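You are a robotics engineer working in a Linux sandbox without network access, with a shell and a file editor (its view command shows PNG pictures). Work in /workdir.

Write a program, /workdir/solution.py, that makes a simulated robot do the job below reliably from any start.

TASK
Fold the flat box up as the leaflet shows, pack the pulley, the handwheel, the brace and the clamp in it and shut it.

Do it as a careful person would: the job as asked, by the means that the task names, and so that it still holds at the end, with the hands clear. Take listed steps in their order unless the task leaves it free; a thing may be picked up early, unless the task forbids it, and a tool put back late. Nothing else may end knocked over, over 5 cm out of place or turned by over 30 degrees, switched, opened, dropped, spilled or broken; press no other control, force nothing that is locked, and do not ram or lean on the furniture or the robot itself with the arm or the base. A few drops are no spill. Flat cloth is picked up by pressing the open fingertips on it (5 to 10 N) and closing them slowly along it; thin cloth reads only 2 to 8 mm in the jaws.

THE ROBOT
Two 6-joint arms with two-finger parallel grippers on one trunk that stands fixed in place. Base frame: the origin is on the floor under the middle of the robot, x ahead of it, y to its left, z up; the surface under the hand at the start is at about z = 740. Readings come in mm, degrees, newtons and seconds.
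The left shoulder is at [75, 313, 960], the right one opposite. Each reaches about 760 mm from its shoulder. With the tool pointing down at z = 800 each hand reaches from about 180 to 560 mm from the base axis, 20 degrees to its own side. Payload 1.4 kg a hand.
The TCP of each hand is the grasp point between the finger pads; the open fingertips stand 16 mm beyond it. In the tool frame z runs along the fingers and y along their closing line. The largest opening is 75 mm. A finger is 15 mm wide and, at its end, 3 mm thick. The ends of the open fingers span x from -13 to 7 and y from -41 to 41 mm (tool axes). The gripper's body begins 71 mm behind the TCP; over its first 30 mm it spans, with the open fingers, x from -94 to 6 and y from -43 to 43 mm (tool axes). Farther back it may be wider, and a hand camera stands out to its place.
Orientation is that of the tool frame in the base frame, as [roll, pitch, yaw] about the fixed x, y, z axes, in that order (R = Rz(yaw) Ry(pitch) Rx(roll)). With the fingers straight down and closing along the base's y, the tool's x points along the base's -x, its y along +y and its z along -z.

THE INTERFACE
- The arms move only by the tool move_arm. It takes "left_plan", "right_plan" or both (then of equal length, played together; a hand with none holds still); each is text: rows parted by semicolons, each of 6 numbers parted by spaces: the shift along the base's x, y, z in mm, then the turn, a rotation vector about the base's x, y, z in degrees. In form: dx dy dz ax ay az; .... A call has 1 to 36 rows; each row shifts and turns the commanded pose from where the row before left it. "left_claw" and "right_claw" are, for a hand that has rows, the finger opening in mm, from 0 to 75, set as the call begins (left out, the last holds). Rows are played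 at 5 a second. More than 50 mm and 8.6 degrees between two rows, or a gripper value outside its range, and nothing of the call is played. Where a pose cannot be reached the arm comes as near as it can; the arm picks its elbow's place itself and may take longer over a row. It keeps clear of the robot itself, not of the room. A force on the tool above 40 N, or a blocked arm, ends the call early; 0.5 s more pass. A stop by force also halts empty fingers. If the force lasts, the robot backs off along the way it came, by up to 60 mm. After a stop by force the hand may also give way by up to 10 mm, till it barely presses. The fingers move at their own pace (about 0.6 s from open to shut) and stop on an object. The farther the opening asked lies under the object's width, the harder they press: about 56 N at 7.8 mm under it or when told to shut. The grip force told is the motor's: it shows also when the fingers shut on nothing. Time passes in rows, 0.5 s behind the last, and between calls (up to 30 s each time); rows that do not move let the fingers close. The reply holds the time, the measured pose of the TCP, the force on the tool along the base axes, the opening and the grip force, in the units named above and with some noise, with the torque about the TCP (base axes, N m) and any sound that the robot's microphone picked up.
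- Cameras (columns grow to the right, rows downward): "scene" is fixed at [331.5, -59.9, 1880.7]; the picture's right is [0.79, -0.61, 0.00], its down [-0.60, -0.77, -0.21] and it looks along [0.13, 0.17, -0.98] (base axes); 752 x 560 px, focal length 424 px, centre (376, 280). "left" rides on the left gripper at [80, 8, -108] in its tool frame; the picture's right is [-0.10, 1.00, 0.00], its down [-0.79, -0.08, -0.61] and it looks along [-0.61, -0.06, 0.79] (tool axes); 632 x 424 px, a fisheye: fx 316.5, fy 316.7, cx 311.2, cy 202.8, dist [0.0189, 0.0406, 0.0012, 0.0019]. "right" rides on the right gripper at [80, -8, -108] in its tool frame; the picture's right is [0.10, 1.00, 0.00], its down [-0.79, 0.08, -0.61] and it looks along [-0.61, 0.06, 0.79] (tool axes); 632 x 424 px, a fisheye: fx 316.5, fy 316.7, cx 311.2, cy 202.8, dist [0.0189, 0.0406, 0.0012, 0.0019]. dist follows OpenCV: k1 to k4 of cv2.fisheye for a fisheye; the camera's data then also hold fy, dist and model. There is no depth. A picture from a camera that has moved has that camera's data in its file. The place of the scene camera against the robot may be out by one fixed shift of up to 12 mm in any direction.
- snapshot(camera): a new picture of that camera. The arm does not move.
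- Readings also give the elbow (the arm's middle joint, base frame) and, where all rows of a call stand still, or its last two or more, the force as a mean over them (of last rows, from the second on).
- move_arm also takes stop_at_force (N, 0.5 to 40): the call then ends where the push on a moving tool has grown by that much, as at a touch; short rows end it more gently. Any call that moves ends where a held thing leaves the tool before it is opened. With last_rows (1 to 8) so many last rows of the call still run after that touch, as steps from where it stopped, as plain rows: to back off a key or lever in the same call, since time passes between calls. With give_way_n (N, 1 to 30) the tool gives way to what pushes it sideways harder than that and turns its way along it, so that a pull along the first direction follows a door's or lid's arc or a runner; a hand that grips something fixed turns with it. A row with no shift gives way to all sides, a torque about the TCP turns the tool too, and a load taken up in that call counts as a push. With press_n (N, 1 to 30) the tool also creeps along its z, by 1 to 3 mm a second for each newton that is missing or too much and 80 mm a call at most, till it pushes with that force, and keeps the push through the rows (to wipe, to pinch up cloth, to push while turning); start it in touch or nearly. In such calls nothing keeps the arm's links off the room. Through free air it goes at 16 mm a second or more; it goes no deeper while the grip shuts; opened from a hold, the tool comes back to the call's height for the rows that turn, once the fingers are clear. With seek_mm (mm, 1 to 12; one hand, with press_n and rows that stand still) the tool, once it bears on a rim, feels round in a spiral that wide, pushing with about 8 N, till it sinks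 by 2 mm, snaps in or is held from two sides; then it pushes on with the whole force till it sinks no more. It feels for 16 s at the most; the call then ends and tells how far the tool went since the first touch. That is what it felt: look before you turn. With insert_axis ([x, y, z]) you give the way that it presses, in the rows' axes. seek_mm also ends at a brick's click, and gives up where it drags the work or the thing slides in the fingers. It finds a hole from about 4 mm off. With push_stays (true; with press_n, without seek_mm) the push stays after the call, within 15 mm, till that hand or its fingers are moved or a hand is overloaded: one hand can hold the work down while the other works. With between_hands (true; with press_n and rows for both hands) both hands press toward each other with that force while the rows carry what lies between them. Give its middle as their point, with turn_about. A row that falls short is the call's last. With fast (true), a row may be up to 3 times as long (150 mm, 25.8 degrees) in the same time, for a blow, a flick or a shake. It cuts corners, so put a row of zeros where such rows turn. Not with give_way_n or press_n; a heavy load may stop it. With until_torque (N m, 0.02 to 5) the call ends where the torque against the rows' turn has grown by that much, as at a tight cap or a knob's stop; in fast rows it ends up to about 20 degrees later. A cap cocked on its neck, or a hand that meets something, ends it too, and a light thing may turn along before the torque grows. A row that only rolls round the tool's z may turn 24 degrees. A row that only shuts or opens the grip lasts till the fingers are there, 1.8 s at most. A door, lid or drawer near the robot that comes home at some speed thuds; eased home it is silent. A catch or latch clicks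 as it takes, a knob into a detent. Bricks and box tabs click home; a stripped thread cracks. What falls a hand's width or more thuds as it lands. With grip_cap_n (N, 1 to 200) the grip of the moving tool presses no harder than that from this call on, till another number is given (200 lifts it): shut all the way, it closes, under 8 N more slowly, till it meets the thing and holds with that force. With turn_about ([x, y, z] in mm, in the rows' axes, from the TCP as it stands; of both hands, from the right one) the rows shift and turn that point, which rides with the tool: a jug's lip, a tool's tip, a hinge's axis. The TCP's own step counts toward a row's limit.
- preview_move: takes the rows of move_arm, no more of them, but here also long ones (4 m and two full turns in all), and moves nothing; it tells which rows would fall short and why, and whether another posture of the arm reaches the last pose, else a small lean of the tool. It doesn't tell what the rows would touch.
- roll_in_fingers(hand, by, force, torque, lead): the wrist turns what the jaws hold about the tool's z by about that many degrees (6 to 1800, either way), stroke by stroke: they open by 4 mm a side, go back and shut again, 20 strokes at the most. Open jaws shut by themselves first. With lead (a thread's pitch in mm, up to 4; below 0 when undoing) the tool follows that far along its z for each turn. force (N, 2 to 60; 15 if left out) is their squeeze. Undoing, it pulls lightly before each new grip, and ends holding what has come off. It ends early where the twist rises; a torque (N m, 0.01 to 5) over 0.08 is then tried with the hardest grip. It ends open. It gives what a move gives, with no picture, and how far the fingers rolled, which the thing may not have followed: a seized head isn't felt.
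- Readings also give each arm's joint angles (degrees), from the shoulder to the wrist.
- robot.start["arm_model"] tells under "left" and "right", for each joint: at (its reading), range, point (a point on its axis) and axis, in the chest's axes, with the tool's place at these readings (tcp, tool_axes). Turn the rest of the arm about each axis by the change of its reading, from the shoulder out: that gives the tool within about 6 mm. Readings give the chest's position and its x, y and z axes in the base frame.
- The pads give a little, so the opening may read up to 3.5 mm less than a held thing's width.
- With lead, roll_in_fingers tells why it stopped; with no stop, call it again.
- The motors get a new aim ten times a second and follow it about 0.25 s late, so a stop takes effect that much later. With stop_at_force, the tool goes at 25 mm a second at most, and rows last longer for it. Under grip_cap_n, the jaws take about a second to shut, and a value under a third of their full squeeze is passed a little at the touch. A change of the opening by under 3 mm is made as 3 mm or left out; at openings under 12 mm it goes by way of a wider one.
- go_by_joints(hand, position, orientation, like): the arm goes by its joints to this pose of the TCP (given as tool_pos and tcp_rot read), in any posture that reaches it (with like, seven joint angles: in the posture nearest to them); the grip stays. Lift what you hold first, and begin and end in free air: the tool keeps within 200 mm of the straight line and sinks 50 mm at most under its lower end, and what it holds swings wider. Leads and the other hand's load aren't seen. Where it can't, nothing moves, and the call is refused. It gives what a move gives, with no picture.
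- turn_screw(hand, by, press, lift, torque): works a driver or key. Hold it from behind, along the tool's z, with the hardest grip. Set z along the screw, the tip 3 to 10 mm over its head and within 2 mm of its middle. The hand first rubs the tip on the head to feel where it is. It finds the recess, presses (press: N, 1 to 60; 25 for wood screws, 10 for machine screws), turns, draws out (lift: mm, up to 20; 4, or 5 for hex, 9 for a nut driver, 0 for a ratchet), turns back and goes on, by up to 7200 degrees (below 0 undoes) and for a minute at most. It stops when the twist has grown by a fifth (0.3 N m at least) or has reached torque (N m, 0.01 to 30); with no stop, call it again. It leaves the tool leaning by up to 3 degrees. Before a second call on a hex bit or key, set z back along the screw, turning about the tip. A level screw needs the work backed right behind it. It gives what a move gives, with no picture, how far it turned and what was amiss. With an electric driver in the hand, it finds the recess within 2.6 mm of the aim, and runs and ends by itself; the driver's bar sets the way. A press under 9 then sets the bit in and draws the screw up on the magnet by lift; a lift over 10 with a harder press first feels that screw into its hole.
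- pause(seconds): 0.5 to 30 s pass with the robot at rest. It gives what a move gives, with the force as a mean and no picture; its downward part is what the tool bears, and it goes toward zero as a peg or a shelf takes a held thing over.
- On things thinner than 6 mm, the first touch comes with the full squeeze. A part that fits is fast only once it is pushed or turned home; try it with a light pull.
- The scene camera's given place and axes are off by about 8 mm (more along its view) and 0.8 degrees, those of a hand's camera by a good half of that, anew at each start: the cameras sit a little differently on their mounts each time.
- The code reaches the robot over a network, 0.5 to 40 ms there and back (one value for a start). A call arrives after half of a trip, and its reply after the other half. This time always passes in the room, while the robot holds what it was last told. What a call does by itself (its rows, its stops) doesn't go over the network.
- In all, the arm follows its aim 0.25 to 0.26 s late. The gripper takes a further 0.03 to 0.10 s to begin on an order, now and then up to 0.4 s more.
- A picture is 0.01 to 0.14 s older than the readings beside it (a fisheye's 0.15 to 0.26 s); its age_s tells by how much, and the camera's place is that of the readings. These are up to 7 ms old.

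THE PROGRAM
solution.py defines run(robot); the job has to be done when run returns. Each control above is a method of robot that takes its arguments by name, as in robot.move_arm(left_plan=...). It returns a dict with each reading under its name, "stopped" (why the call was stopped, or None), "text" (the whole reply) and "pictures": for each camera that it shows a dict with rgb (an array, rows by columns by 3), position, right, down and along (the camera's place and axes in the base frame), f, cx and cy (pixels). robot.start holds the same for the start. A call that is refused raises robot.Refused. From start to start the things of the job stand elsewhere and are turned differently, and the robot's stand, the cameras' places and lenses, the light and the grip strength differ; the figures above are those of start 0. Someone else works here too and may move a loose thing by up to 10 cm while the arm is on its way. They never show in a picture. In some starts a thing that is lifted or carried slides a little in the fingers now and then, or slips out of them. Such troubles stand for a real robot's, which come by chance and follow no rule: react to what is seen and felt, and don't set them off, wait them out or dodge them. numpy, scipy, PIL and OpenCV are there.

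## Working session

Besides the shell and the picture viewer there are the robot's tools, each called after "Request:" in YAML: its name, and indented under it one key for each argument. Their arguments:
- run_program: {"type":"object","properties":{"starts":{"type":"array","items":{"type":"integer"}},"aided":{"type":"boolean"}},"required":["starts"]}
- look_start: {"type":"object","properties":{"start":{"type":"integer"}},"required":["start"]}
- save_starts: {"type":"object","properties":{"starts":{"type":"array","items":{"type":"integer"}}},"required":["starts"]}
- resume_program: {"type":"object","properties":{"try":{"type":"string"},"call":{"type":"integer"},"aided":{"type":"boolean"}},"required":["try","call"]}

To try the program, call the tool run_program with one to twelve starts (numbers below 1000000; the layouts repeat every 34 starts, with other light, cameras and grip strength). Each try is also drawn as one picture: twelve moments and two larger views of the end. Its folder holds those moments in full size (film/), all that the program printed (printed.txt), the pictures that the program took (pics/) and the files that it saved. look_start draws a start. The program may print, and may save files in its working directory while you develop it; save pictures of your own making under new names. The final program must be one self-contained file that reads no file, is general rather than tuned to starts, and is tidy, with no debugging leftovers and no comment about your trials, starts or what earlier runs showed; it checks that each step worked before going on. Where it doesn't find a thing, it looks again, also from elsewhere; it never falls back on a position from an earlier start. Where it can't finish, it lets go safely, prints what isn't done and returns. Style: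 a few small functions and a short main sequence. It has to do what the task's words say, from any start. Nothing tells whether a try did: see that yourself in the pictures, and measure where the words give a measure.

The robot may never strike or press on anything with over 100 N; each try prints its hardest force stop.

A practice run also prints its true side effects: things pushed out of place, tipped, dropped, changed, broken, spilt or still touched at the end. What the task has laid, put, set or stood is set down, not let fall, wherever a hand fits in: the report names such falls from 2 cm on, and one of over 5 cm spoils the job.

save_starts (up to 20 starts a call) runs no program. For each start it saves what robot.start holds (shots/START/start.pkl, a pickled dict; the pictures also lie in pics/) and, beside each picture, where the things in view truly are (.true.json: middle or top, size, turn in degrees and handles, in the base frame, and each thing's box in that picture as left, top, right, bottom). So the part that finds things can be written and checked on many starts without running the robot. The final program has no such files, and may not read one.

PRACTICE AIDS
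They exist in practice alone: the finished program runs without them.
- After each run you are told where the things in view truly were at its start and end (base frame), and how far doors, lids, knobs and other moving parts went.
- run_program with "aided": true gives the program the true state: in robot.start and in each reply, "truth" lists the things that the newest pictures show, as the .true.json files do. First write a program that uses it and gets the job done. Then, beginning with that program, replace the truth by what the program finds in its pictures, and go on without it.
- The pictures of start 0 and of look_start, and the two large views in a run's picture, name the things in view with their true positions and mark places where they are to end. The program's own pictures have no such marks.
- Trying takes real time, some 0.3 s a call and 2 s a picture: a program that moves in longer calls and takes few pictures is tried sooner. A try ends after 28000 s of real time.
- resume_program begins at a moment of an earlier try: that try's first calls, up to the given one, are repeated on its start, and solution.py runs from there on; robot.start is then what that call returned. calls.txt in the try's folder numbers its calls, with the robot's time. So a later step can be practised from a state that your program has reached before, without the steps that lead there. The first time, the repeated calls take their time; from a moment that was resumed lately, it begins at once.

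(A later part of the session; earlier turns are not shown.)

```bash
cd /workdir; cat src/d_hands.py src/i_lid.py dev/tail.py dev/f5.py
```

```text
# ---------------------------------------------------------------- moving and looking

class Touch(NamedTuple):
    """A fingertip's place, the tool's axes and its push, in the box frame."""
    point: tuple
    R: np.ndarray
    force: tuple = (0, 0, 0)
    finger: float = 0.0  # where that tip is on the closing line
    spill: float = 0.0  # how far from it, along that line, the push acts

    def by(self, shift):
        return self._replace(point=np.add(self.point, shift))

    def pushing(self, *force):
        return self._replace(force=force)


class Plane:
    """Touches in an upright plane through a point of the box frame; the fingers close along its way."""

    def __init__(self, origin, way, flip, lean):
        self.origin, self.way = np.array([*origin, 0.0]), np.array([*way, 0.0])
        self.R = rot(self.way, lean) @ upright(np.degrees(np.arctan2(way[1], way[0])) - 90 * flip)
        self.flip = flip

    def __call__(self, x, z, pitch, finger=0.0, force=(0, 0), spill=0.0):
        """x, finger and the force's first part count along the way; at a positive pitch the tips point that way."""
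        return Touch(self.origin + x * self.way + (z - 0.5) * Z, rot(np.cross(self.way, Z), pitch) @ self.R,
                     force[0] * self.way + force[1] * Z, self.flip * finger, self.flip * spill)

    def tip(self, job, hand, finger):
        place = job.tip(hand, self.flip * finger) - self.origin
        return place @ self.way, place[2]


GIVE = 0.11  # mm per N that the fingers yield unseen by the motors
SLACK = np.array([0.25, 0.3, 0.35, 0.35, 0.35, 0.4])  # how far friction keeps each joint behind its aim


class Job:
    """The robot, the pose last asked of each hand, and what is believed of the box."""

    def __init__(self, robot):
        self.robot, self.now, self.belief = robot, dict(robot.start), Belief()
        self.aim = {hand: self.reading(hand) for hand in SIDE}
        self.parts, self.edge, self.room, self.clicks = {}, None, None, 0

    @property
    def box(self):
        return self.belief.box

    def reading(self, hand):
        return (np.array(self.now[hand + '_tool_pos'], float),
                Rotation.from_euler('xyz', self.now[hand + '_tcp_rot'], degrees=True).as_matrix())

    def width(self, hand):
        return self.now[hand + '_gripper_width']

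    def grip(self, hand):
        return self.now[hand + '_grip_force']

    def push(self, hand):
        return -self.box.R.T @ self.now[hand + '_contact_force']

    def tip(self, hand, finger=0.0):
        """Where a fingertip is, in the box frame."""
        p, R = self.belief.true_pose(hand, ik(hand, *self.reading(hand))[0])
        return self.box.R.T @ (p + R @ [0, finger, 16] - self.box.centre)

    def command(self, hand, touch):
        """The pose to ask for so that the soft arm ends at a touch."""
        box, finger = self.box, np.array([0, touch.finger, 16])
        force, R = box.R @ touch.force, box.R @ touch.R
        p = box(*touch.point) + GIVE * force - R @ finger
        ask = p, R
        for _ in range(2):
            got = self.belief.true_pose(hand, ik(hand, *ask)[0])
            ask = ask[0] + p - got[0], R @ got[1].T @ ask[1]
        if not force.any():
            return ask
        q = ik(hand, *ask)[0]
        bent = fk(hand, q + np.degrees(jacobian(hand, q, finger + touch.spill * Y).T @ force / JOINT_STIFFNESS))
        return bent[0] + ask[0] - fk(hand, q)[0], bent[1]

    def margin(self, hand, touches):
        return min(ik(hand, *self.command(hand, touch))[1] for touch in touches)

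    def choose(self, hand, options, touches, enough=6):
        """The first of the options whose touches are well within reach, or else the nearest to that."""
        best = (-np.inf, None)
        for option in options:
            best = max(best, (self.margin(hand, touches(*option)), option), key=lambda pair: pair[0])
            if best[0] >= enough:
                break
        trace_choice(self, hand, best)  # dev
        return best[1]

    def play(self, ways, step, turn, hold, **settings):
        """Takes the hands through poses; tells whether they got to the end."""
        rows, leads_to = {hand: [] for hand in ways}, []
        for k in range(max(map(len, ways.values()))):
            legs = {}
            for hand, way in ways.items():
                (p0, R0), (p, R) = self.aim[hand], way[min(k, len(way) - 1)]
                legs[hand], self.aim[hand] = np.r_[p - p0, rotvec(R @ R0.T)], (p, R)
            n = 1 + int(max(max(np.linalg.norm(d[:3]) / step, np.linalg.norm(d[3:]) / turn) for d in legs.values()))
            leads_to += [k] * n
            for hand, leg in legs.items():
                rows[hand] += [' '.join(f'{v:.3f}' for v in leg / n)] * n
        leads_to += leads_to[-1:] * hold
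        for i in range(0, len(leads_to), 36):
            plans = {h + '_plan': '; '.join((rows[h] + ['0 0 0 0 0 0'] * hold)[i:i + 36]) for h in ways}
            self.now.update(self.robot.move_arm(**plans, **settings))
            self.clicks += self.now['text'].count('click')
            trace_move(self, ways)  # dev
            stopped, wanted = self.now['stopped'], dict(self.aim)
            if stopped or 'out of reach' in self.now['text']:
                self.aim.update({h: self.reading(h) for h in (SIDE if stopped else ways)})
                slipped = re.search(r'row (\d+).*left the tool', stopped or '')
                if not slipped:
                    return False
                k = leads_to[min(i + int(slipped[1]), len(leads_to)) - 1]
                return self.play({h: ways.get(h, [])[k:] or [wanted[h]] for h in SIDE}, step, turn, hold, **settings)
        return True

    def move(self, hand, touches, claw=None, cap=200, step=10, turn=8, hold=0, other=None):
        """Takes a hand through touches, and with it the other hand through its own."""
        ways = {hand: [self.command(hand, touch) for touch in touches]}
        if other:
            ways[OTHER[hand]] = [self.command(OTHER[hand], touch) for touch in other]
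        grip = {} if claw is None else {hand + '_claw': float(np.clip(claw, 0, 75)), 'grip_cap_n': cap}
        done = self.play(ways, step, turn, hold, **grip)
        need(not self.now['stopped'], f'the {hand} hand has met something')
        return done

    def feel(self, hand, touch):
        """Sets the fingertips down lightly; tells how much higher than a touch they find what is there."""
        for z in (5, 2, -1, -4):
            self.move(hand, [touch.by((z + 3) * Z), touch.by(z * Z).pushing(0, 0, -6)], step=8)
            if self.push(hand)[2] < -8:
                break
        return (self.tip(hand, touch.finger) - 0.06 * self.push(hand) - touch.point)[2]

    def wait(self, seconds):
        self.now.update(self.robot.pause(seconds=seconds))

    def fly(self, hand, pose, claw=None, height=120):
        """Takes a hand up, by its joints across, and down to a pose in free air."""
        def rise(p, R):
            lift = max(TABLE + height - p[2], 0)
            return [np.clip(ik(hand, p + k * lift * Z, R)[0], LOW + 3, HIGH - 3) for k in ((0.5, 1) if lift else (0,))]
        grip = {} if claw is None else {hand + '_claw': claw, 'grip_cap_n': 200}
        for _ in range(2):
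            up, down = rise(*self.aim[hand]), rise(*pose)[::-1]
            across = np.linspace(up[-1], down[0], int(np.abs(down[0] - up[-1]).max() / 7) + 2)[1:-1]
            if self.play({hand: [fk(hand, q) for q in (*up, *across, *down)] + [pose]}, 48, 8.4, 1, **grip):
                q = ik(hand, *self.reading(hand))[0]
                self.aim[hand] = fk(hand, q + np.clip(ik(hand, *pose)[0] - q, -SLACK, SLACK))
                return
            need(not self.now['stopped'], f'the {hand} hand has met something')
            if np.linalg.norm(self.aim[hand][0] - pose[0]) < 20:
                return
        raise Failed(f'the {hand} hand does not get through')

    def hover(self, hand, touch, claw=None, height=120):
        self.fly(hand, self.command(hand, touch), claw, height)

    def home(self, hand, height=120):
        place = np.array([250, 500.0 * SIDE[hand], 940])
        if np.linalg.norm(self.aim[hand][0] - place) > 30:
            self.fly(hand, (place, upright(30 * SIDE[hand])), height=height)

    def picture(self, camera):
        return self.belief.picture(camera, self.robot.snapshot(camera=camera)['pictures'][camera])

    def look(self, hand, folds=None):
        """Brings the belief up to date from a hand's picture; folds: the angles that some folds may have come to."""
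        pic, belief = self.picture(hand), self.belief
        for spread in (0.5, 6, None):
            if spread:
                belief.loosen(PLACE, [spread, spread, spread / 4])
            else:
                belief.search([pic], self.box.yaw + np.arange(-30, 31, 2))
            for _ in range(2 if folds else 1):
                for name, angles in (folds or {}).items():
                    belief.search_fold(pic, name, angles)
                share = belief.fit(pic)
            if share > AGREES:
                break
        trace_look(self, '%s %.2f/%s' % (hand, share, spread))  # dev
        need(share > AGREES, 'the box is not as expected')
        return pic

    def approach(self, hand, touch, claw, height=120):
        """Brings a hand to a touch in free air and makes sure from there where the box is."""
        for _ in range(3):
            self.hover(hand, touch, claw, height)
            before = self.box(*touch.point)
            self.look(hand)
            if np.linalg.norm(self.box(*touch.point) - before) < 12:
                return

    def spot(self, place):
        """A place on the table in the box frame."""
        return self.box.R.T @ ([*place, TABLE] - self.box.centre)

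    def heading(self, hand, spot):
        """The direction from an arm's foot to a spot, in the box frame."""
        x, y = spot - self.spot((60, 300 * SIDE[hand]))[:2]
        return np.degrees(np.arctan2(y, x))

    def view(self, hand, target, ways, height=130, lean=0):
        """A touch from which the hand's camera looks at a spot of the box frame, along one of these directions."""
        outward = rot(Z, self.heading(hand, target)) @ X

        def poses(tilt, way):
            point = [*target, height] - 90 * rot(Z, way) @ X - 2 * tilt * outward
            return [Touch(point, rot(np.cross(outward, Z), tilt) @ rot(outward, lean) @ upright(way))]
        return poses(*self.choose(hand, product((0, 10, -10, 20, 35, 50), ways), poses, 9))[0]


# ---------------------------------------------------------------- back wall and lid

def lid_point(back, lid, along):
    """y and z of the point of the lid that lies along from its hinge, with back wall and lid at these angles."""
    a, b = np.radians([back, back + lid])
    return np.array([84 + 48 * np.cos(a) + along * np.cos(b), 1.5 + 48 * np.sin(a) + along * np.sin(b)])


def lid_plane(job, touches):
    """The plane in which the right hand best reaches some touches on the lid."""
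    options = [((0, 0), (0, 1), flip, lean) for lean in (0, 10, -10, 20, -20) for flip in (-1, 1)]
    return Plane(*job.choose('right', options, lambda *option: touches(Plane(*option))))


def pin_floor(job):
    """Presses the middle of the floor down with the left hand's shut fingers."""
    touch = FRONT(3, 3, 35).by(4 * X)
    job.approach('left', touch.by([0, -40, 72]), 0)
    job.move('left', [touch.by([0, -8, 25]), touch, touch.pushing(0, 0, -12)])
    need(job.push('left')[2] < -5, 'the hand does not hold the box down')


LEAVE_FLOOR = [FRONT(3, 3, 35), FRONT(-8, 29, 44), FRONT(-60, 64, 54), FRONT(-135, 80, 54)]


def look_at_lid(job):
    """Looks at back wall and lid from the side."""
    job.belief.loosen(PLACE, [3, 3, 1])
    job.hover('right', job.view('right', (30, 110), (180, 150, 210), 240), 75, 260)
    job.look('right', {'back': range(0, 95, 5), 'lid': range(-5, 100, 5)})


def stand_lid(job):
    """Takes the lid by its flap and lifts it with the back wall, so far that both stay well off the table."""
    def on_flap(at, rise, along=19):
        slope = rise + job.box.fold['flap']
        y, z = lid_point(0.85 * rise, 0.15 * rise, 158) + along * np.array([np.cos(np.radians(slope)), np.sin(np.radians(slope))])
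        return at(y, z, slope - 90)
    start = job.box.fold['back'] + 0.75 * job.box.fold['lid']
    if job.box.fold['back'] > 22:
        return
    at = lid_plane(job, lambda at: [on_flap(at, 0, 80), *(on_flap(at, rise) for rise in (0, 40, 75))])
    pin_floor(job)
    job.approach('right', on_flap(at, start, 80), 32)
    job.move('right', [on_flap(at, start)])
    job.move('right', [on_flap(at, start)], 0, hold=3)
    if 1 < job.width('right') < 5:
        job.move('right', [on_flap(at, rise) for rise in np.linspace(start, 75, 12)], step=14, hold=1)
        trace(job, 'lid up', job.robot.changes(), job.robot.place())  # dev
        job.wait(10)
        start = 42
        job.move('right', [on_flap(at, rise) for rise in np.linspace(75, start, 6)], step=14)
        job.belief.expect({'back': 36, 'lid': 3}, 5)
    job.move('right', [on_flap(at, start)] * 2 + [on_flap(at, start, 90)], 40, step=14)
    job.move('left', LEAVE_FLOOR, step=14)
    look_at_lid(job)
    job.home('right', 260)
    need(job.box.fold['back'] > 22, 'the back wall does not stay up')


def behind_lid(at, back, lid, along, pitch=50, force=(0, 0)):
    """The touch of the upper of the open fingers on the lid's outside."""
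    slope = np.radians(back + lid)
    y, z = lid_point(back, lid, along) + 4 * np.array([np.sin(slope), -np.cos(slope)])
    return at(y, z - 1, -pitch, -37.5, force)


def bracing(at, lid, force):
    """The touch with the upper finger on the lid and the lower one against the back wall."""
    pitch = np.interp(lid, [66, 88], [43, 32])
    return behind_lid(at, 90, lid, (75 * np.cos(np.radians(pitch)) - 2) / np.sin(np.radians(lid)), pitch, force)


def at_flap(y, z, force=(0, 0)):
    """The touch of the lower of the half open left fingers."""
    return FRONT(y, z - 1, 35, -16, force)


def lower_lid(job):
    """Pushes the back wall upright and the lid most of the way down with the right hand; gives its plane."""
    back, lid = job.box.fold['back'], job.box.fold['lid']
    stages = [(back, lid, 135, 0), (50, 5, 130, 1), (60, 10, 120, 1), (75, 12, 100, 2), (85, 15, 70, 3), (90, 20, 52, 4), (90, 30, 50, 4)]

    def way(at):
        return [behind_lid(at, max(a, back), max(b, lid), along if lid < 25 else 52, 50, (-push, 0)) for a, b, along, push in stages]
    at = lid_plane(job, lambda at: [way(at)[0].by([0, 60, 10]), *way(at)[::3], bracing(at, 66, (0, 0)), bracing(at, 88, (0, -12))])
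    if lid < 40:
        pin_floor(job)
    job.hover('right', way(at)[0].by([0, 70, 0]), 75, 60)
    job.move('right', way(at), hold=1)
    trace(job, 'upright', job.robot.changes(), job.robot.place())  # dev
    if lid < 40:
        job.move('right', [behind_lid(at, 90, 35, 50, 50, (-4, -2)), behind_lid(at, 90, 46, 50, 48, (-3, -4))], step=4, hold=1)
        trace(job, 'half', job.robot.changes(), job.robot.place())  # dev
        job.move('left', LEAVE_FLOOR, step=14, other=[behind_lid(at, 90, 50, 50, 46, (-1, -4))])
    job.move('right', [bracing(at, 67, (0, -4))], step=4, hold=1)
    trace(job, 'low', job.robot.changes(), job.robot.place())  # dev
    return at


def shut(job):
    """Lowers the lid, bends its flap inward between the left fingers, tucks it in and presses the lid home."""
    at = lower_lid(job)
    job.belief.expect({'back': 90, 'lid': 63, 'near back ear': 90, 'far back ear': 90}, 3)
    job.belief.loosen(PLACE, [2, 3, 1])
    job.belief.loosen(ANGLES[FOLDS.index('flap')], 8)
    job.hover('left', at_flap(-150, 125), 32)
    job.look('left')
    job.move('left', [at_flap(-95, 125), at_flap(-95, 87, (0, -1))], step=8, hold=1)
    trace(job, 'take', job.robot.changes(), job.robot.place())  # dev
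    for y, z, push in ((-82, 83, 2), (-72, 79, 4), (-66, 77, 5)):
        job.move('left', [at_flap(y, z, (push, -1))], step=6, hold=1, other=[bracing(at, 70, (-push, -2))])
        trace(job, 'die', job.robot.changes(), job.robot.place())  # dev
    job.move('left', [at_flap(-67, 65, (4, -2)), at_flap(-68, 52, (4, -3)), at_flap(-70, 49, (3, -6))], step=4, hold=1,
             other=[bracing(at, lid, (-4, -3)) for lid in (76, 82, 84)])
    trace(job, 'tuck', job.robot.changes(), job.robot.place())  # dev
    job.move('right', [bracing(at, 87, (-2, -10))], step=4, hold=1)
    job.move('left', [at_flap(-90, 70), at_flap(-110, 95)], step=6, other=[bracing(at, 88, (0, -12))])
    trace(job, 'out', job.robot.changes(), job.robot.place())  # dev
    press = FRONT(-58, 50, 30)
    job.move('left', [press.by(35 * Z), press, press.pushing(0, 0, -10)], 0, step=8, hold=1)
    job.wait(10)
    trace(job, 'home', job.robot.changes(), job.robot.place())  # dev
    job.move('right', [bracing(at, 88, (0, 0)).by(shift) for shift in ([0, 8, 5], [0, 50, 70])], step=12)
    job.move('left', [press.by(4 * Z), press.by([0, -30, 60])], step=8)
    job.belief.expect({'back': 88, 'lid': 92, 'flap': 88, 'near wing': 90, 'far wing': 90}, 3)
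    job.home('left')
    look_at_lid(job)
    job.home('right', 260)
    need(job.box.fold['back'] > 80 and job.box.fold['lid'] > 82, 'the lid does not stay shut')


# ================= development harness
import pickle, time
np.set_printoptions(precision=1, suppress=True, linewidth=200)
_LOG = open('log.txt', 'w'); _V = open('moves.txt', 'w')
TRUE = {'front': 'front wall', 'rim': 'wall top', 'inner': 'inner wall', 'back': 'back wall', 'lid': 'lid', 'flap': 'lid flap', 'near side': 'right side', 'far side': 'left side',
        'near wing': 'right lid wing', 'far wing': 'left lid wing', 'near front ear': 'right front ear', 'far front ear': 'left front ear', 'near back ear': 'right back ear', 'far back ear': 'left back ear'}
class Spy:
    def __init__(s, robot): s.r = robot; s.start = robot.start; s.n = 0; s.T = {}; s.shown = {}; s.log = []; s.take(robot.start); s.Refused = robot.Refused
    def take(s, rep):
        new = {t['name']: t for t in rep.get('truth', [])}; s.T.update(new); s.t = rep.get('time_s', getattr(s, 't', 0))
        if 'flat box' in new: s.new = new
    def __getattr__(s, name):
        if name.startswith('_') or name == 'new': raise AttributeError(name)
        def call(**k):
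            rep = getattr(s.r, name)(**k); s.n += 1; s.take(rep); return rep
        return call
    def folds(s): return {k: s.T['flat box ' + v]['now'] for k, v in TRUE.items() if 'flat box ' + v in s.T}
    def place(s):
        if not hasattr(s, 'new'): return np.zeros(3)
        b = s.new['flat box']; c = complex(*b['centre'][:2]); M = {'right side': 96.5, 'left side': -96.5, 'front wall': -84j, 'back wall': 84j}
        P = np.array([(v, complex(*s.new['flat box ' + n]['pivot'][:2])) for n, v in M.items() if 'flat box ' + n in s.new] + [(0, c)])
        if len(P) < 4: return np.array([c.real, c.imag, b['yaw']])
        m = P.mean(0); e = np.sum((P[:, 1] - m[1]) * np.conj(P[:, 0] - m[0])); e /= abs(e); c = m[1] - e * m[0]
        return np.array([c.real, c.imag, np.degrees(np.angle(e))])
    def changes(s):
        ch = {k: round(v) for k, v in s.folds().items() if abs(v - s.shown.get(k, 0)) > 1.5}; s.shown.update(ch); return ch or ''
def trace(job, *a):
    for f in (_LOG, _V): print(job.robot.n, *a, file=f, flush=True)
def trace_move(job, ways):
    import sys
    f = sys._getframe(2)
    while f.f_code.co_name in ('move', 'fly', 'hover', 'home', 'play', 'approach'): f = f.f_back
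    extra = [l.strip()[:110] for l in job.now['text'].split('\n') if 'reach' in l or 'heard' in l]; ch = job.robot.changes()
    for h in ways:
        q, qa = ik(h, *job.reading(h))[0], ik(h, *job.aim[h])[0]
        job.robot.log.append((job.robot.n, f.f_code.co_name, h, q, qa, job.now[h + '_contact_force'], job.tip(h)))
        print(job.robot.n, f.f_code.co_name, h[0], job.tip(h).round().astype(int), 'F', job.push(h).round().astype(int), 'w', job.width(h), 'g', round(job.grip(h)), (job.now['stopped'] or '')[:70], extra or '', ch, file=_V, flush=True)
    if job.now['stopped'] or any('reach' in e for e in extra): print(job.robot.n, f.f_code.co_name, 'STOP', (job.now['stopped'] or '')[:70], extra or '', file=_LOG, flush=True)
def trace_look(job, what):
    e = job.belief.x[:3] - job.robot.place(); e[2] = wrap(e[2]); F = job.robot.folds()
    print(job.robot.n, 'look', what, job.belief.x[:3], 'err', e, {k: (round(v), round(F[k])) for k, v in job.box.fold.items() if k in F and abs(v - F[k]) > 3} or '', file=_V, flush=True)
def checkpoint(job, name):
    spy = job.robot
    pickle.dump(({k: v for k, v in job.__dict__.items() if k not in ('robot', 'now', 'belief')}, {k: v for k, v in job.now.items() if k != 'pictures'}, {k: v for k, v in job.belief.__dict__.items() if k != 'made'}, spy.n, spy.T, spy.shown), open('cp_%s.pkl' % name.replace(' ', '_'), 'wb'))
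    pickle.dump(spy.log, open('log.pkl', 'wb'))
    trace(job, '== %s t=%.0f' % (name, spy.t), spy.place(), {k: round(v) for k, v in spy.folds().items() if abs(v) > 3})
def begin(robot, run=None, name=None):
    spy = Spy(robot)
    if run is None: return Job(spy)
    job = Job.__new__(Job); d, now, b, spy.n, T, spy.shown = pickle.load(open('/workdir/runs/%s/cp_%s.pkl' % (run, name.replace(' ', '_')), 'rb'))
    job.__dict__.update(d); job.robot, job.now, job.belief = spy, now, Belief(); job.belief.__dict__.update(b); spy.T = {**T, **spy.T}
    return job
def trace_choice(job, hand, best):
    import sys
    name = sys._getframe(2).f_code.co_name
    if name not in ('view', 'press_and_carry') or best[0] < 5: print(job.robot.n, 'choose', name, hand[0], [np.round(v).astype(int).tolist() for v in best[1]], round(best[0]), file=_V, flush=True)
def guarded(job, *steps):
    try:
        for name, step in steps: step(); checkpoint(job, name)
    except Failed as e: trace(job, 'FAILED', e); checkpoint(job, 'failed')
def run(robot):
    job = begin(robot, '089_start0', 'C')
    guarded(job, ('roll', lambda: roll_front(job)), ('lid', lambda: stand_lid(job)),
      *[(p, lambda p=p: pack(job, p)) for p in PARTS], ('shut', lambda: shut(job)))
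```

```bash
cd /workdir; cat src/e_table.py src/f_survey.py src/g_crease.py
```

```text
# ---------------------------------------------------------------- what lies on the table

PARTS = {'pulley': (1.27, 0.0), 'handwheel': (-0.86, 0.41), 'brace': (-0.58, -0.46), 'clamp': (1.23, 0.40)}
PART_TOP, TRAY_SIZE = 22.0, 170.0


def cells(points):
    """Columns and rows of base-frame points in a view from above."""
    return np.round((np.asarray(points)[..., 1::-1] + [800, 0]) / 4).astype(np.int32)


def coloured_like(pic, part):
    """Which pixels of a picture have a part's colour, strong or pale."""
    colour = np.array(PARTS[part]) * [1, 2]
    seen = pic.colour * [1, 2]
    strength = seen @ colour / (colour @ colour)
    off = np.linalg.norm(seen - strength[..., None] * colour, axis=2)
    return ((strength > 0.5) & (off < 0.1 + 0.25 * strength) & (pic.light > 18)).astype(np.float32)


def spots_of(belief, pic, part):
    """Middles of the patches in a picture that have a part's colour and size."""
    mask = (belief.from_above(pic, coloured_like(pic, part), PART_TOP - 4) > 0.4).astype(np.uint8)
    mask = cv2.morphologyEx(mask, cv2.MORPH_CLOSE, np.ones((4, 4), np.uint8), anchor=(1, 1))
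    _, _, stats, middles = cv2.connectedComponentsWithStats(mask)
    return [np.array([4 * v, 4 * u - 800]) for (u, v), (_, _, w, h, area) in zip(middles, stats)
            if area > 15 and 6 < max(w, h) < 21]


def parts_in(belief, pic):
    """The places of the four parts if a picture shows them together, else None."""
    groups = np.array(list(product(*(spots_of(belief, pic, part) for part in PARTS))))
    if len(groups):
        spread = np.linalg.norm(groups - groups.mean(1, keepdims=True), axis=2).max(1)
        if spread.min() < 130:
            return dict(zip(PARTS, groups[spread.argmin()]))
    return None


def front_edge(belief, pic):
    """The x at which the bright table top begins."""
    light = belief.from_above(pic, np.where(pic.kind > 0, 0, pic.light), 0)[:, 75:275]
    with np.errstate(all='ignore'):
        rise = np.where((light[6:] > 62) & (light[:-6] > 5), np.log(light[6:] / light[:-6]), np.nan)[:85]
    steep = np.array([(row > 0.2).sum() / max(np.isfinite(row).sum(), 40) for row in rise])
    return 4.0 * np.nonzero(steep > 0.8 * min(steep.max(), 0.7))[0].max() + 4


def clutter_in(belief, pics, parts):
    """Cells of the table that coloured things or the parts' tray take up."""
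    clutter = 0
    for pic in pics:
        warm, green = pic.colour[..., 0], pic.colour[..., 1]
        odd = ((warm > 0.85) | (warm < -0.4) | (np.abs(green) > 0.25)) & (pic.light > 20)
        clutter = clutter + (belief.from_above(pic, odd.astype(np.float32), 10) > 0.6)
    clutter = cv2.morphologyEx((clutter > 0).astype(np.uint8), cv2.MORPH_OPEN, np.ones((3, 3), np.uint8))
    middle, _, turn = cv2.minAreaRect(cells(list(parts.values())))
    corners = cv2.boxPoints((middle, (TRAY_SIZE / 4, TRAY_SIZE / 4), turn))
    return cv2.fillPoly(clutter, [corners.round().astype(np.int32)], 1)


# ---------------------------------------------------------------- finding things and sliding the blank

MIDDLE = np.array([0, 70.0, 0])  # of the flat blank


def find_box(job):
    """Finds the box anew with the scene camera, and failing that with the right hand's."""
    for place in (None, (300, -150), (300, -350), (300, 50)):
        if place:
            job.fly('right', (np.array([*place, 950.0]), upright(0)), 75)
        pic = job.picture('right' if place else 'scene')
        job.belief.search([pic], range(0, 360, 3))
        if job.belief.fit(pic) > AGREES:
            return pic
    raise Failed('the box is not to be seen')


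def calibrate(job, hand, target):
    """Shows a hand's camera the box from several sides, which tells the errors of arm and camera."""
    pics = []
    for turn, lean in ((0, 0), (-65, -18), (65, 18)):
        way = job.heading(hand, target)
        job.hover(hand, job.view(hand, target, (way + turn, way + turn / 2), 150, lean), 75)
        pics.append(job.picture(hand))
        job.belief.fit_fingertips(pics[-1], job.width(hand))
        need(job.belief.fit(pics[-1]) > AGREES, 'the box is not as expected')
        trace_look(job, hand)  # dev
    return pics


def find_parts(job):
    """Finds the four parts with the scene camera, and where they are hidden from it with the left hand's."""
    for place in (None, (300, 250), (300, 50), (420, 150)):
        if place:
            job.fly('left', (np.array([*place, 950.0]), upright(0)), 75)
        parts = parts_in(job.belief, job.picture('left' if place else 'scene'))
        if parts:
            return parts
    raise Failed('the parts are not to be seen')


def survey(job):
    job.home('right')
    job.home('left')
    pics = [find_box(job)]
    job.edge = front_edge(job.belief, pics[0])
    pics += calibrate(job, 'right', MIDDLE[:2])
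    job.home('right')
    job.parts = find_parts(job)
    clutter = clutter_in(job.belief, pics, job.parts)
    job.room = 4 * (cv2.distanceTransform(1 - clutter, cv2.DIST_L2, 5) - cv2.distanceTransform(clutter, cv2.DIST_L2, 5))
    trace(job, 'edge', job.edge, 'parts', np.mean(list(job.parts.values()), 0))  # dev
    cv2.imwrite('map.png', np.maximum(job.belief.from_above(pics[0], pics[0].data['rgb'])[..., ::-1], 255 * clutter[..., None] * np.uint8([1, 0, 0]))[::-1, ::-1])  # dev


def footprint(job, extra=()):
    """Points of the box that lie low, and extra ones, in the box frame."""
    points = (job.box.rims()[0][::3] - job.box.centre) @ job.box.R
    return np.array([*points[points[:, 2] < 25, :2], *extra])


def crowding(job, poses, points):
    """For poses (x, y, yaw) of the box, how far these points of it come into what else lies on the table."""
    spots = (poses[..., :1] + 1j * poses[..., 1:2]) + np.exp(1j * np.radians(poses[..., 2:])) * (points @ [1, 1j])
    room = map_coordinates(job.room, [spots.real / 4, (spots.imag + 800) / 4], order=1, mode='nearest')
    return (np.maximum(12 - room, 0) ** 2).sum(-1)


def free_place(job, x, y, least_x, extra=()):
    """The free pose, lid to the right, that is nearest to a wanted place."""
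    x = max(x, least_x)
    poses = np.array(list(product(np.arange(max(x - 80, least_x), x + 41, 5), y + np.arange(-240, 121, 8), [180])))
    cost = 5 * crowding(job, poses, footprint(job, extra)) + (poses[:, 0] - x) ** 2 + (poses[:, 1] - y) ** 2 / 4
    return poses[cost.argmin()]


def spun(pose, pivot, angle):
    """A pose of the box after a turn about a point of it."""
    return pose + [*((rot(Z, pose[2]) - rot(Z, pose[2] + angle)) @ pivot)[:2], angle]


def plan_turn(job, goal, turn):
    """The shift to make before a turn of the blank, and the pair of corners to turn it by."""
    here, points = job.belief.x[PLACE], footprint(job)

    def cost(option):
        shift, corners = option
        start, pivot = here + [*shift, 0], np.array([*np.mean(corners, 0), 0])
        poses = np.array([*np.linspace(here, start, 5)[1:], *(spun(start, pivot, k * turn) for k in (0.25, 0.5, 0.75, 1))])
        rest = np.array([*(goal - poses[-1])[:2], 0])
        if abs(wrap(goal[2] - poses[-1, 2])) < 10:
            poses = np.r_[poses, np.linspace(poses[-1], poses[-1] + rest, 5)]
        spot = start[:2] + (rot(Z, start[2]) @ pivot)[:2]
        middle = poses[:, 0] - MIDDLE[1] * np.sin(np.radians(poses[:, 2]))
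        unfit = np.maximum([job.edge + 40 - spot[0], 270 - spot[0], job.edge + 55 - middle[3:].min(),
                            np.hypot(spot[0] - 60, spot[1] + 300) - 500], 0).sum()
        return crowding(job, poses, points).mean() + 200 * unfit + np.abs(shift).sum() + 150 * any(shift) + np.abs(rest).sum() / 2
    pairs = [((138 * end, 86 * half), (88 * end, 132 * half)) for end, half in product((1, -1), (1, -1))
             if job.box.fold['near side' if end > 0 else 'far side'] < 4]
    need(pairs, 'no flat corner to turn the blank by')
    return min(product(product(range(-180, 121, 30), range(-200, 201, 40)), pairs), key=cost)


def press_and_carry(job, holds, shift, turn, force):
    """Presses the card down with both fingertips, at the best of some holds, and shifts or turns it with them."""
    def way(spot, along, flip, lean):
        touch = Plane(spot, along, flip, lean)(0, 3, 0)
        return [Touch(touch.point + k * shift, rot(Z, k * turn) @ touch.R) for k in np.linspace(0, 1, 5)]
    options = [(*hold, flip, lean) for lean, hold, flip in product((0, 15, -15, 28, -28), holds, (1, -1))]
    way = way(*job.choose('right', options, lambda *option: [touch.by(30 * Z) for touch in way(*option)[::2]], 12))
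    job.approach('right', way[0].by(35 * Z), 66)
    level = job.feel('right', way[0])
    way = [touch.by(level * Z) for touch in way]
    job.move('right', [way[0].pushing(0, 0, -force)], step=8)
    pull = 0.8 * force * shift / max(np.linalg.norm(shift), 1)
    job.move('right', [touch.pushing(*(pull - force * Z)) for touch in way], step=14, turn=5)
    job.move('right', [way[-1].pushing(0, 0, -force), way[-1], way[-1].by(60 * Z)], step=15)
    job.belief.x[PLACE] = spun(job.belief.x[PLACE], way[0].point, turn) + job.box.R @ shift
    job.belief.loosen(PLACE, [8, 8, 4])
    job.hover('right', job.view('right', (0, 40), range(0, 360, 45)))
    job.look('right')


def drag(job, shift):
    shift = job.box.R.T @ [*shift, 0]
    across = np.cross(Z, shift) / np.linalg.norm(shift)
    press_and_carry(job, [((0, 35), (rot(Z, angle) @ across)[:2]) for angle in (0, 30, -30, 60, -60)], shift, 0, 9)


def slide(job, goal):
    """Slides the blank on the table to a pose: turned by two corners of its panels, shifted by its middle."""
    for _ in range(12):
        miss = goal - job.belief.x[PLACE]
        turn = np.clip(1.1 * wrap(miss[2]), -65, 65)
        trace(job, 'slide', job.belief.x[PLACE], goal)  # dev
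        if abs(turn) > 6:
            shift, (first, second) = plan_turn(job, goal, turn)
            if any(shift):
                drag(job, shift)
            along = np.subtract(second, first)
            press_and_carry(job, [(np.mean((first, second), 0), along / np.linalg.norm(along))], np.zeros(3), turn, 15)
        elif abs(miss[0]) > 12 or abs(miss[1]) > 20:
            drag(job, miss[:2])
        else:
            return
    raise Failed('the blank does not slide into place')


# ---------------------------------------------------------------- folding up the flat panels

# name: where the right hand takes the hinge, the panel's length, where the left may hold the blank,
# how often the edge is prised up, how far the panel is bent, and the least angle that it has to keep
CREASES = {
    'far side': ((-96.5, 45), 48.2, (40, -60), 2, 138, 76),
    'near side': ((96.5, 45), 48.2, (-35, -60), 2, 138, 76),
    'far wing': ((-93.5, 205), 38.3, (30, 70), 3, 155, 87),
    'near wing': ((93.5, 205), 38.3, (0, 70), 3, 155, 87),
    'flap': ((0, 290), 39.2, (0, 40), 2, 98, 44),
}


def pin(job, x, y, force, width=75):
    """Presses the card down with both left fingertips, as near to a spot as they reach; gives the touch."""
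    def pressed(nearer, heading):
        R = rot(Z, heading) @ rot(X, 43) @ upright(90)
        return [Touch((x, y - nearer, 3.5), R, (0, -force / 7, -force)), Touch((x, y - nearer, 45) - 20 * R[:, 2], R)]
    touch, above = pressed(*job.choose('left', product(range(0, 121, 20), (0, 12, 24)), pressed))
    job.approach('left', above, width)
    job.move('left', [touch.pushing(0, 0, 0), touch])
    need(job.push('left')[2] < -0.4 * force, 'the hand does not hold the card down')
    return touch


def unpin(job, touch):
    job.move('left', [touch.pushing(0, 0, 0), Touch(touch.point - 40 * touch.R[:, 2] + 50 * Z, touch.R)], step=15)
    job.home('left')


def bite(job, at, length, steepest):
    """Prises the edge of a flat panel up with one finger while the other holds the card down; tells whether it did."""
    def pinned(pitch, width):
        return at(inner, level, pitch, -width / 2, (-7, -18))

    def let_go():
        job.move('right', [at(inner, 3, 0, -33, (0, -6)), at(inner, 3, 0, -37.5), at(inner + 2, 22, -4, -37.5)], 75, step=8)
    gap, pitch, level = 3.5, -4, 3
    for _ in range(4):
        outer, inner = length + gap, length + gap - 75
        job.move('right', [at(outer, 15, pitch, 37.5), at(outer, 4, pitch, 37.5), at(outer, 0, pitch, 37.5, (0, -2))]
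                 + [at(inner, 3, pitch, -37.5, (0, -force), 15.5) for force in (9, 16)], step=6)
        before = at.tip(job, 'right', 37.5)[0]
        job.move('right', [at(inner, 3, pitch, -width / 2, (-1, -16), width / 2 - 26) for width in np.linspace(75, 68, 9)],
                 55, cap=10)
        if job.grip('right') > 4:
            break
        stuck = before - at.tip(job, 'right', job.width('right') / 2)[0] < 8
        pitch, gap = (pitch + 1.2, gap - 1) if stuck else (pitch - 1, gap + 2)
        let_go()
    else:
        return False
    inner, held = at.tip(job, 'right', -job.width('right') / 2)[0] + 1, 0
    for goal, squeeze in ((4, 7), (10, 10), (14, 6), (20, 9))[:4 if steepest > 14 else 3]:
        width = job.width('right')
        job.move('right', [pinned(pitch + (goal - pitch) * k, width - k) for k in (0.25, 0.5, 0.75, 1)], width - squeeze, cap=15)
        pitch, level = goal, level - np.clip((21 + job.push('right')[2]) / 5, -2, 2)
        held += job.grip('right') > 3
    let_go()
    return held >= 2


def on_panel(at, length, angle, outward, push):
    """The touch of the outer finger on the back of a panel that stands at this angle."""
    c, s = np.cos(np.radians(angle)), np.sin(np.radians(angle))
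    pitch = np.interp(angle, [45, 90, 120], [-outward, -min(outward, 5), 0])
    force = push * np.interp(angle, [120, 170], [-1, -0.2]), push * np.interp(angle, [105, 170], [0, -1])
    if angle < 90:
        deep = min(np.interp(angle, [45, 90], [11, 0.31 * length]), length * s - 1)
        return at(length * c + 1.5 + deep * np.tan(np.radians(pitch)), 1.5 + length * s - deep, pitch, 30, force)
    return at(0.69 * length * c + 1.5 * s, 1.5 + 0.69 * length * s - 1.5 * c, pitch, 30, force)


def felt_angle(job, at, length):
    """The angle of the panel that the outer finger pushes."""
    x, z = at.tip(job, 'right', job.width('right') / 2)
    if x > 0:
        return np.degrees(np.arccos(min((x - 1.5) / length, 1)))
    return np.degrees(np.arctan2(z - 1.5, x) - 3 / np.hypot(x, z))


def push_over(job, at, length, outward, angle, top):
    """Pushes a panel whose edge is off the table up and over to the top angle; gives the angle that it will keep."""
    push = 8
    beside = on_panel(at, length, angle, outward, 0)
    job.move('right', [at(length + 10, 20, -outward, 30), beside.by(7 * at.way), beside], 60, step=8)
    job.move('right', [on_panel(at, length, angle, outward, push)], step=5)
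    for _ in range(12):
        goal = min(angle + 28, top)
        angles = np.linspace(angle, goal, 4)[1:]
        job.move('right', [on_panel(at, length, a, outward, push) for a in angles], step=4, turn=4, hold=1)
        angle = felt_angle(job, at, length)
        trace(job, 'push', round(goal), round(push, 1), 'felt', round(angle), 'g', job.grip('right'), job.robot.changes(), job.robot.place())  # dev
        if angle > top - 4 or job.grip('right') < 0.5:
            break
        push = np.clip(push + np.clip((goal - angle) / 9, -1.2, 2), 4.5, 14)
    held = job.grip('right') > 0.5
    if held:
        job.wait(10)
    back = [on_panel(at, length, a, outward, 0) for a in np.linspace(angle, 0.5 * angle, 5)]
    job.move('right', back + [back[-1].by(60 * Z)], step=12)
    return 0.64 * (angle - 10) if held else 12


def measure_fold(job, name, hinge, way):
    """Looks at a panel from inside the box, which shows steep angles, and if it is low from above its hinge."""
    along = np.degrees(np.arctan2(way[1], way[0])) + np.array([90, -90])
    job.belief.loosen(PLACE, [3, 3, 2])
    for inside, claw in ((115, 0), (10, 75)):
        job.hover('right', job.view('right', hinge - inside * way, along), claw)
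        job.look('right', {name: range(0, 125, 5)})
        if job.box.fold[name] > 65:
            return


def crease(job, name):
    """Folds a flat panel so far over that it springs back to the angle wanted."""
    hinge, length, spot, bites, top, least = CREASES[name]
    way = np.array(PANELS[name][2])

    def reach(outward, steepest, lean, flip):
        at = Plane(hinge, way, flip, lean)
        return [at(length - 71, 3, steepest, -30, (-7, -18)), at(length, 25, -outward, 30, (-8, 0)), at(-25, 15, 0, 30)]
    leans = (0, 10, -10, 20, -20) if way[1] else -way[0] * np.array([18, 10, 0, -10])
    outward, steepest, lean, flip = job.choose('right', product((12, 8, 4, 0), (20, 14), leans, (1, -1)), reach, 4)
    at = Plane(hinge, way, flip, lean)
    for _ in range(4):
        angle = job.box.fold[name]
        if angle >= least:
            return
        job.home('right')
        held = pin(job, *spot, 22)
        job.approach('right', at(length + 10, 25 + angle / 2, -8, 37.5), 75)
        at.origin[2] += job.feel('right', at(length + 10, 1.2, -8, 37.5))
        trace(job, 'level', at.origin[2].round(1))  # dev
        job.move('right', [at(length + 10, 15, -8, 37.5)])
        if angle > 28 or sum(bite(job, at, length, steepest) for _ in range(bites)) >= 2:
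            job.belief.expect({name: push_over(job, at, length, outward, max(angle, 12), top)}, 8)
        unpin(job, held)
        measure_fold(job, name, hinge, way)
        trace(job, name, round(job.box.fold[name]), 'truly', job.robot.folds().get(name))  # dev
    need(job.box.fold[name] >= least - 6, f'the {name} does not stay up')
```

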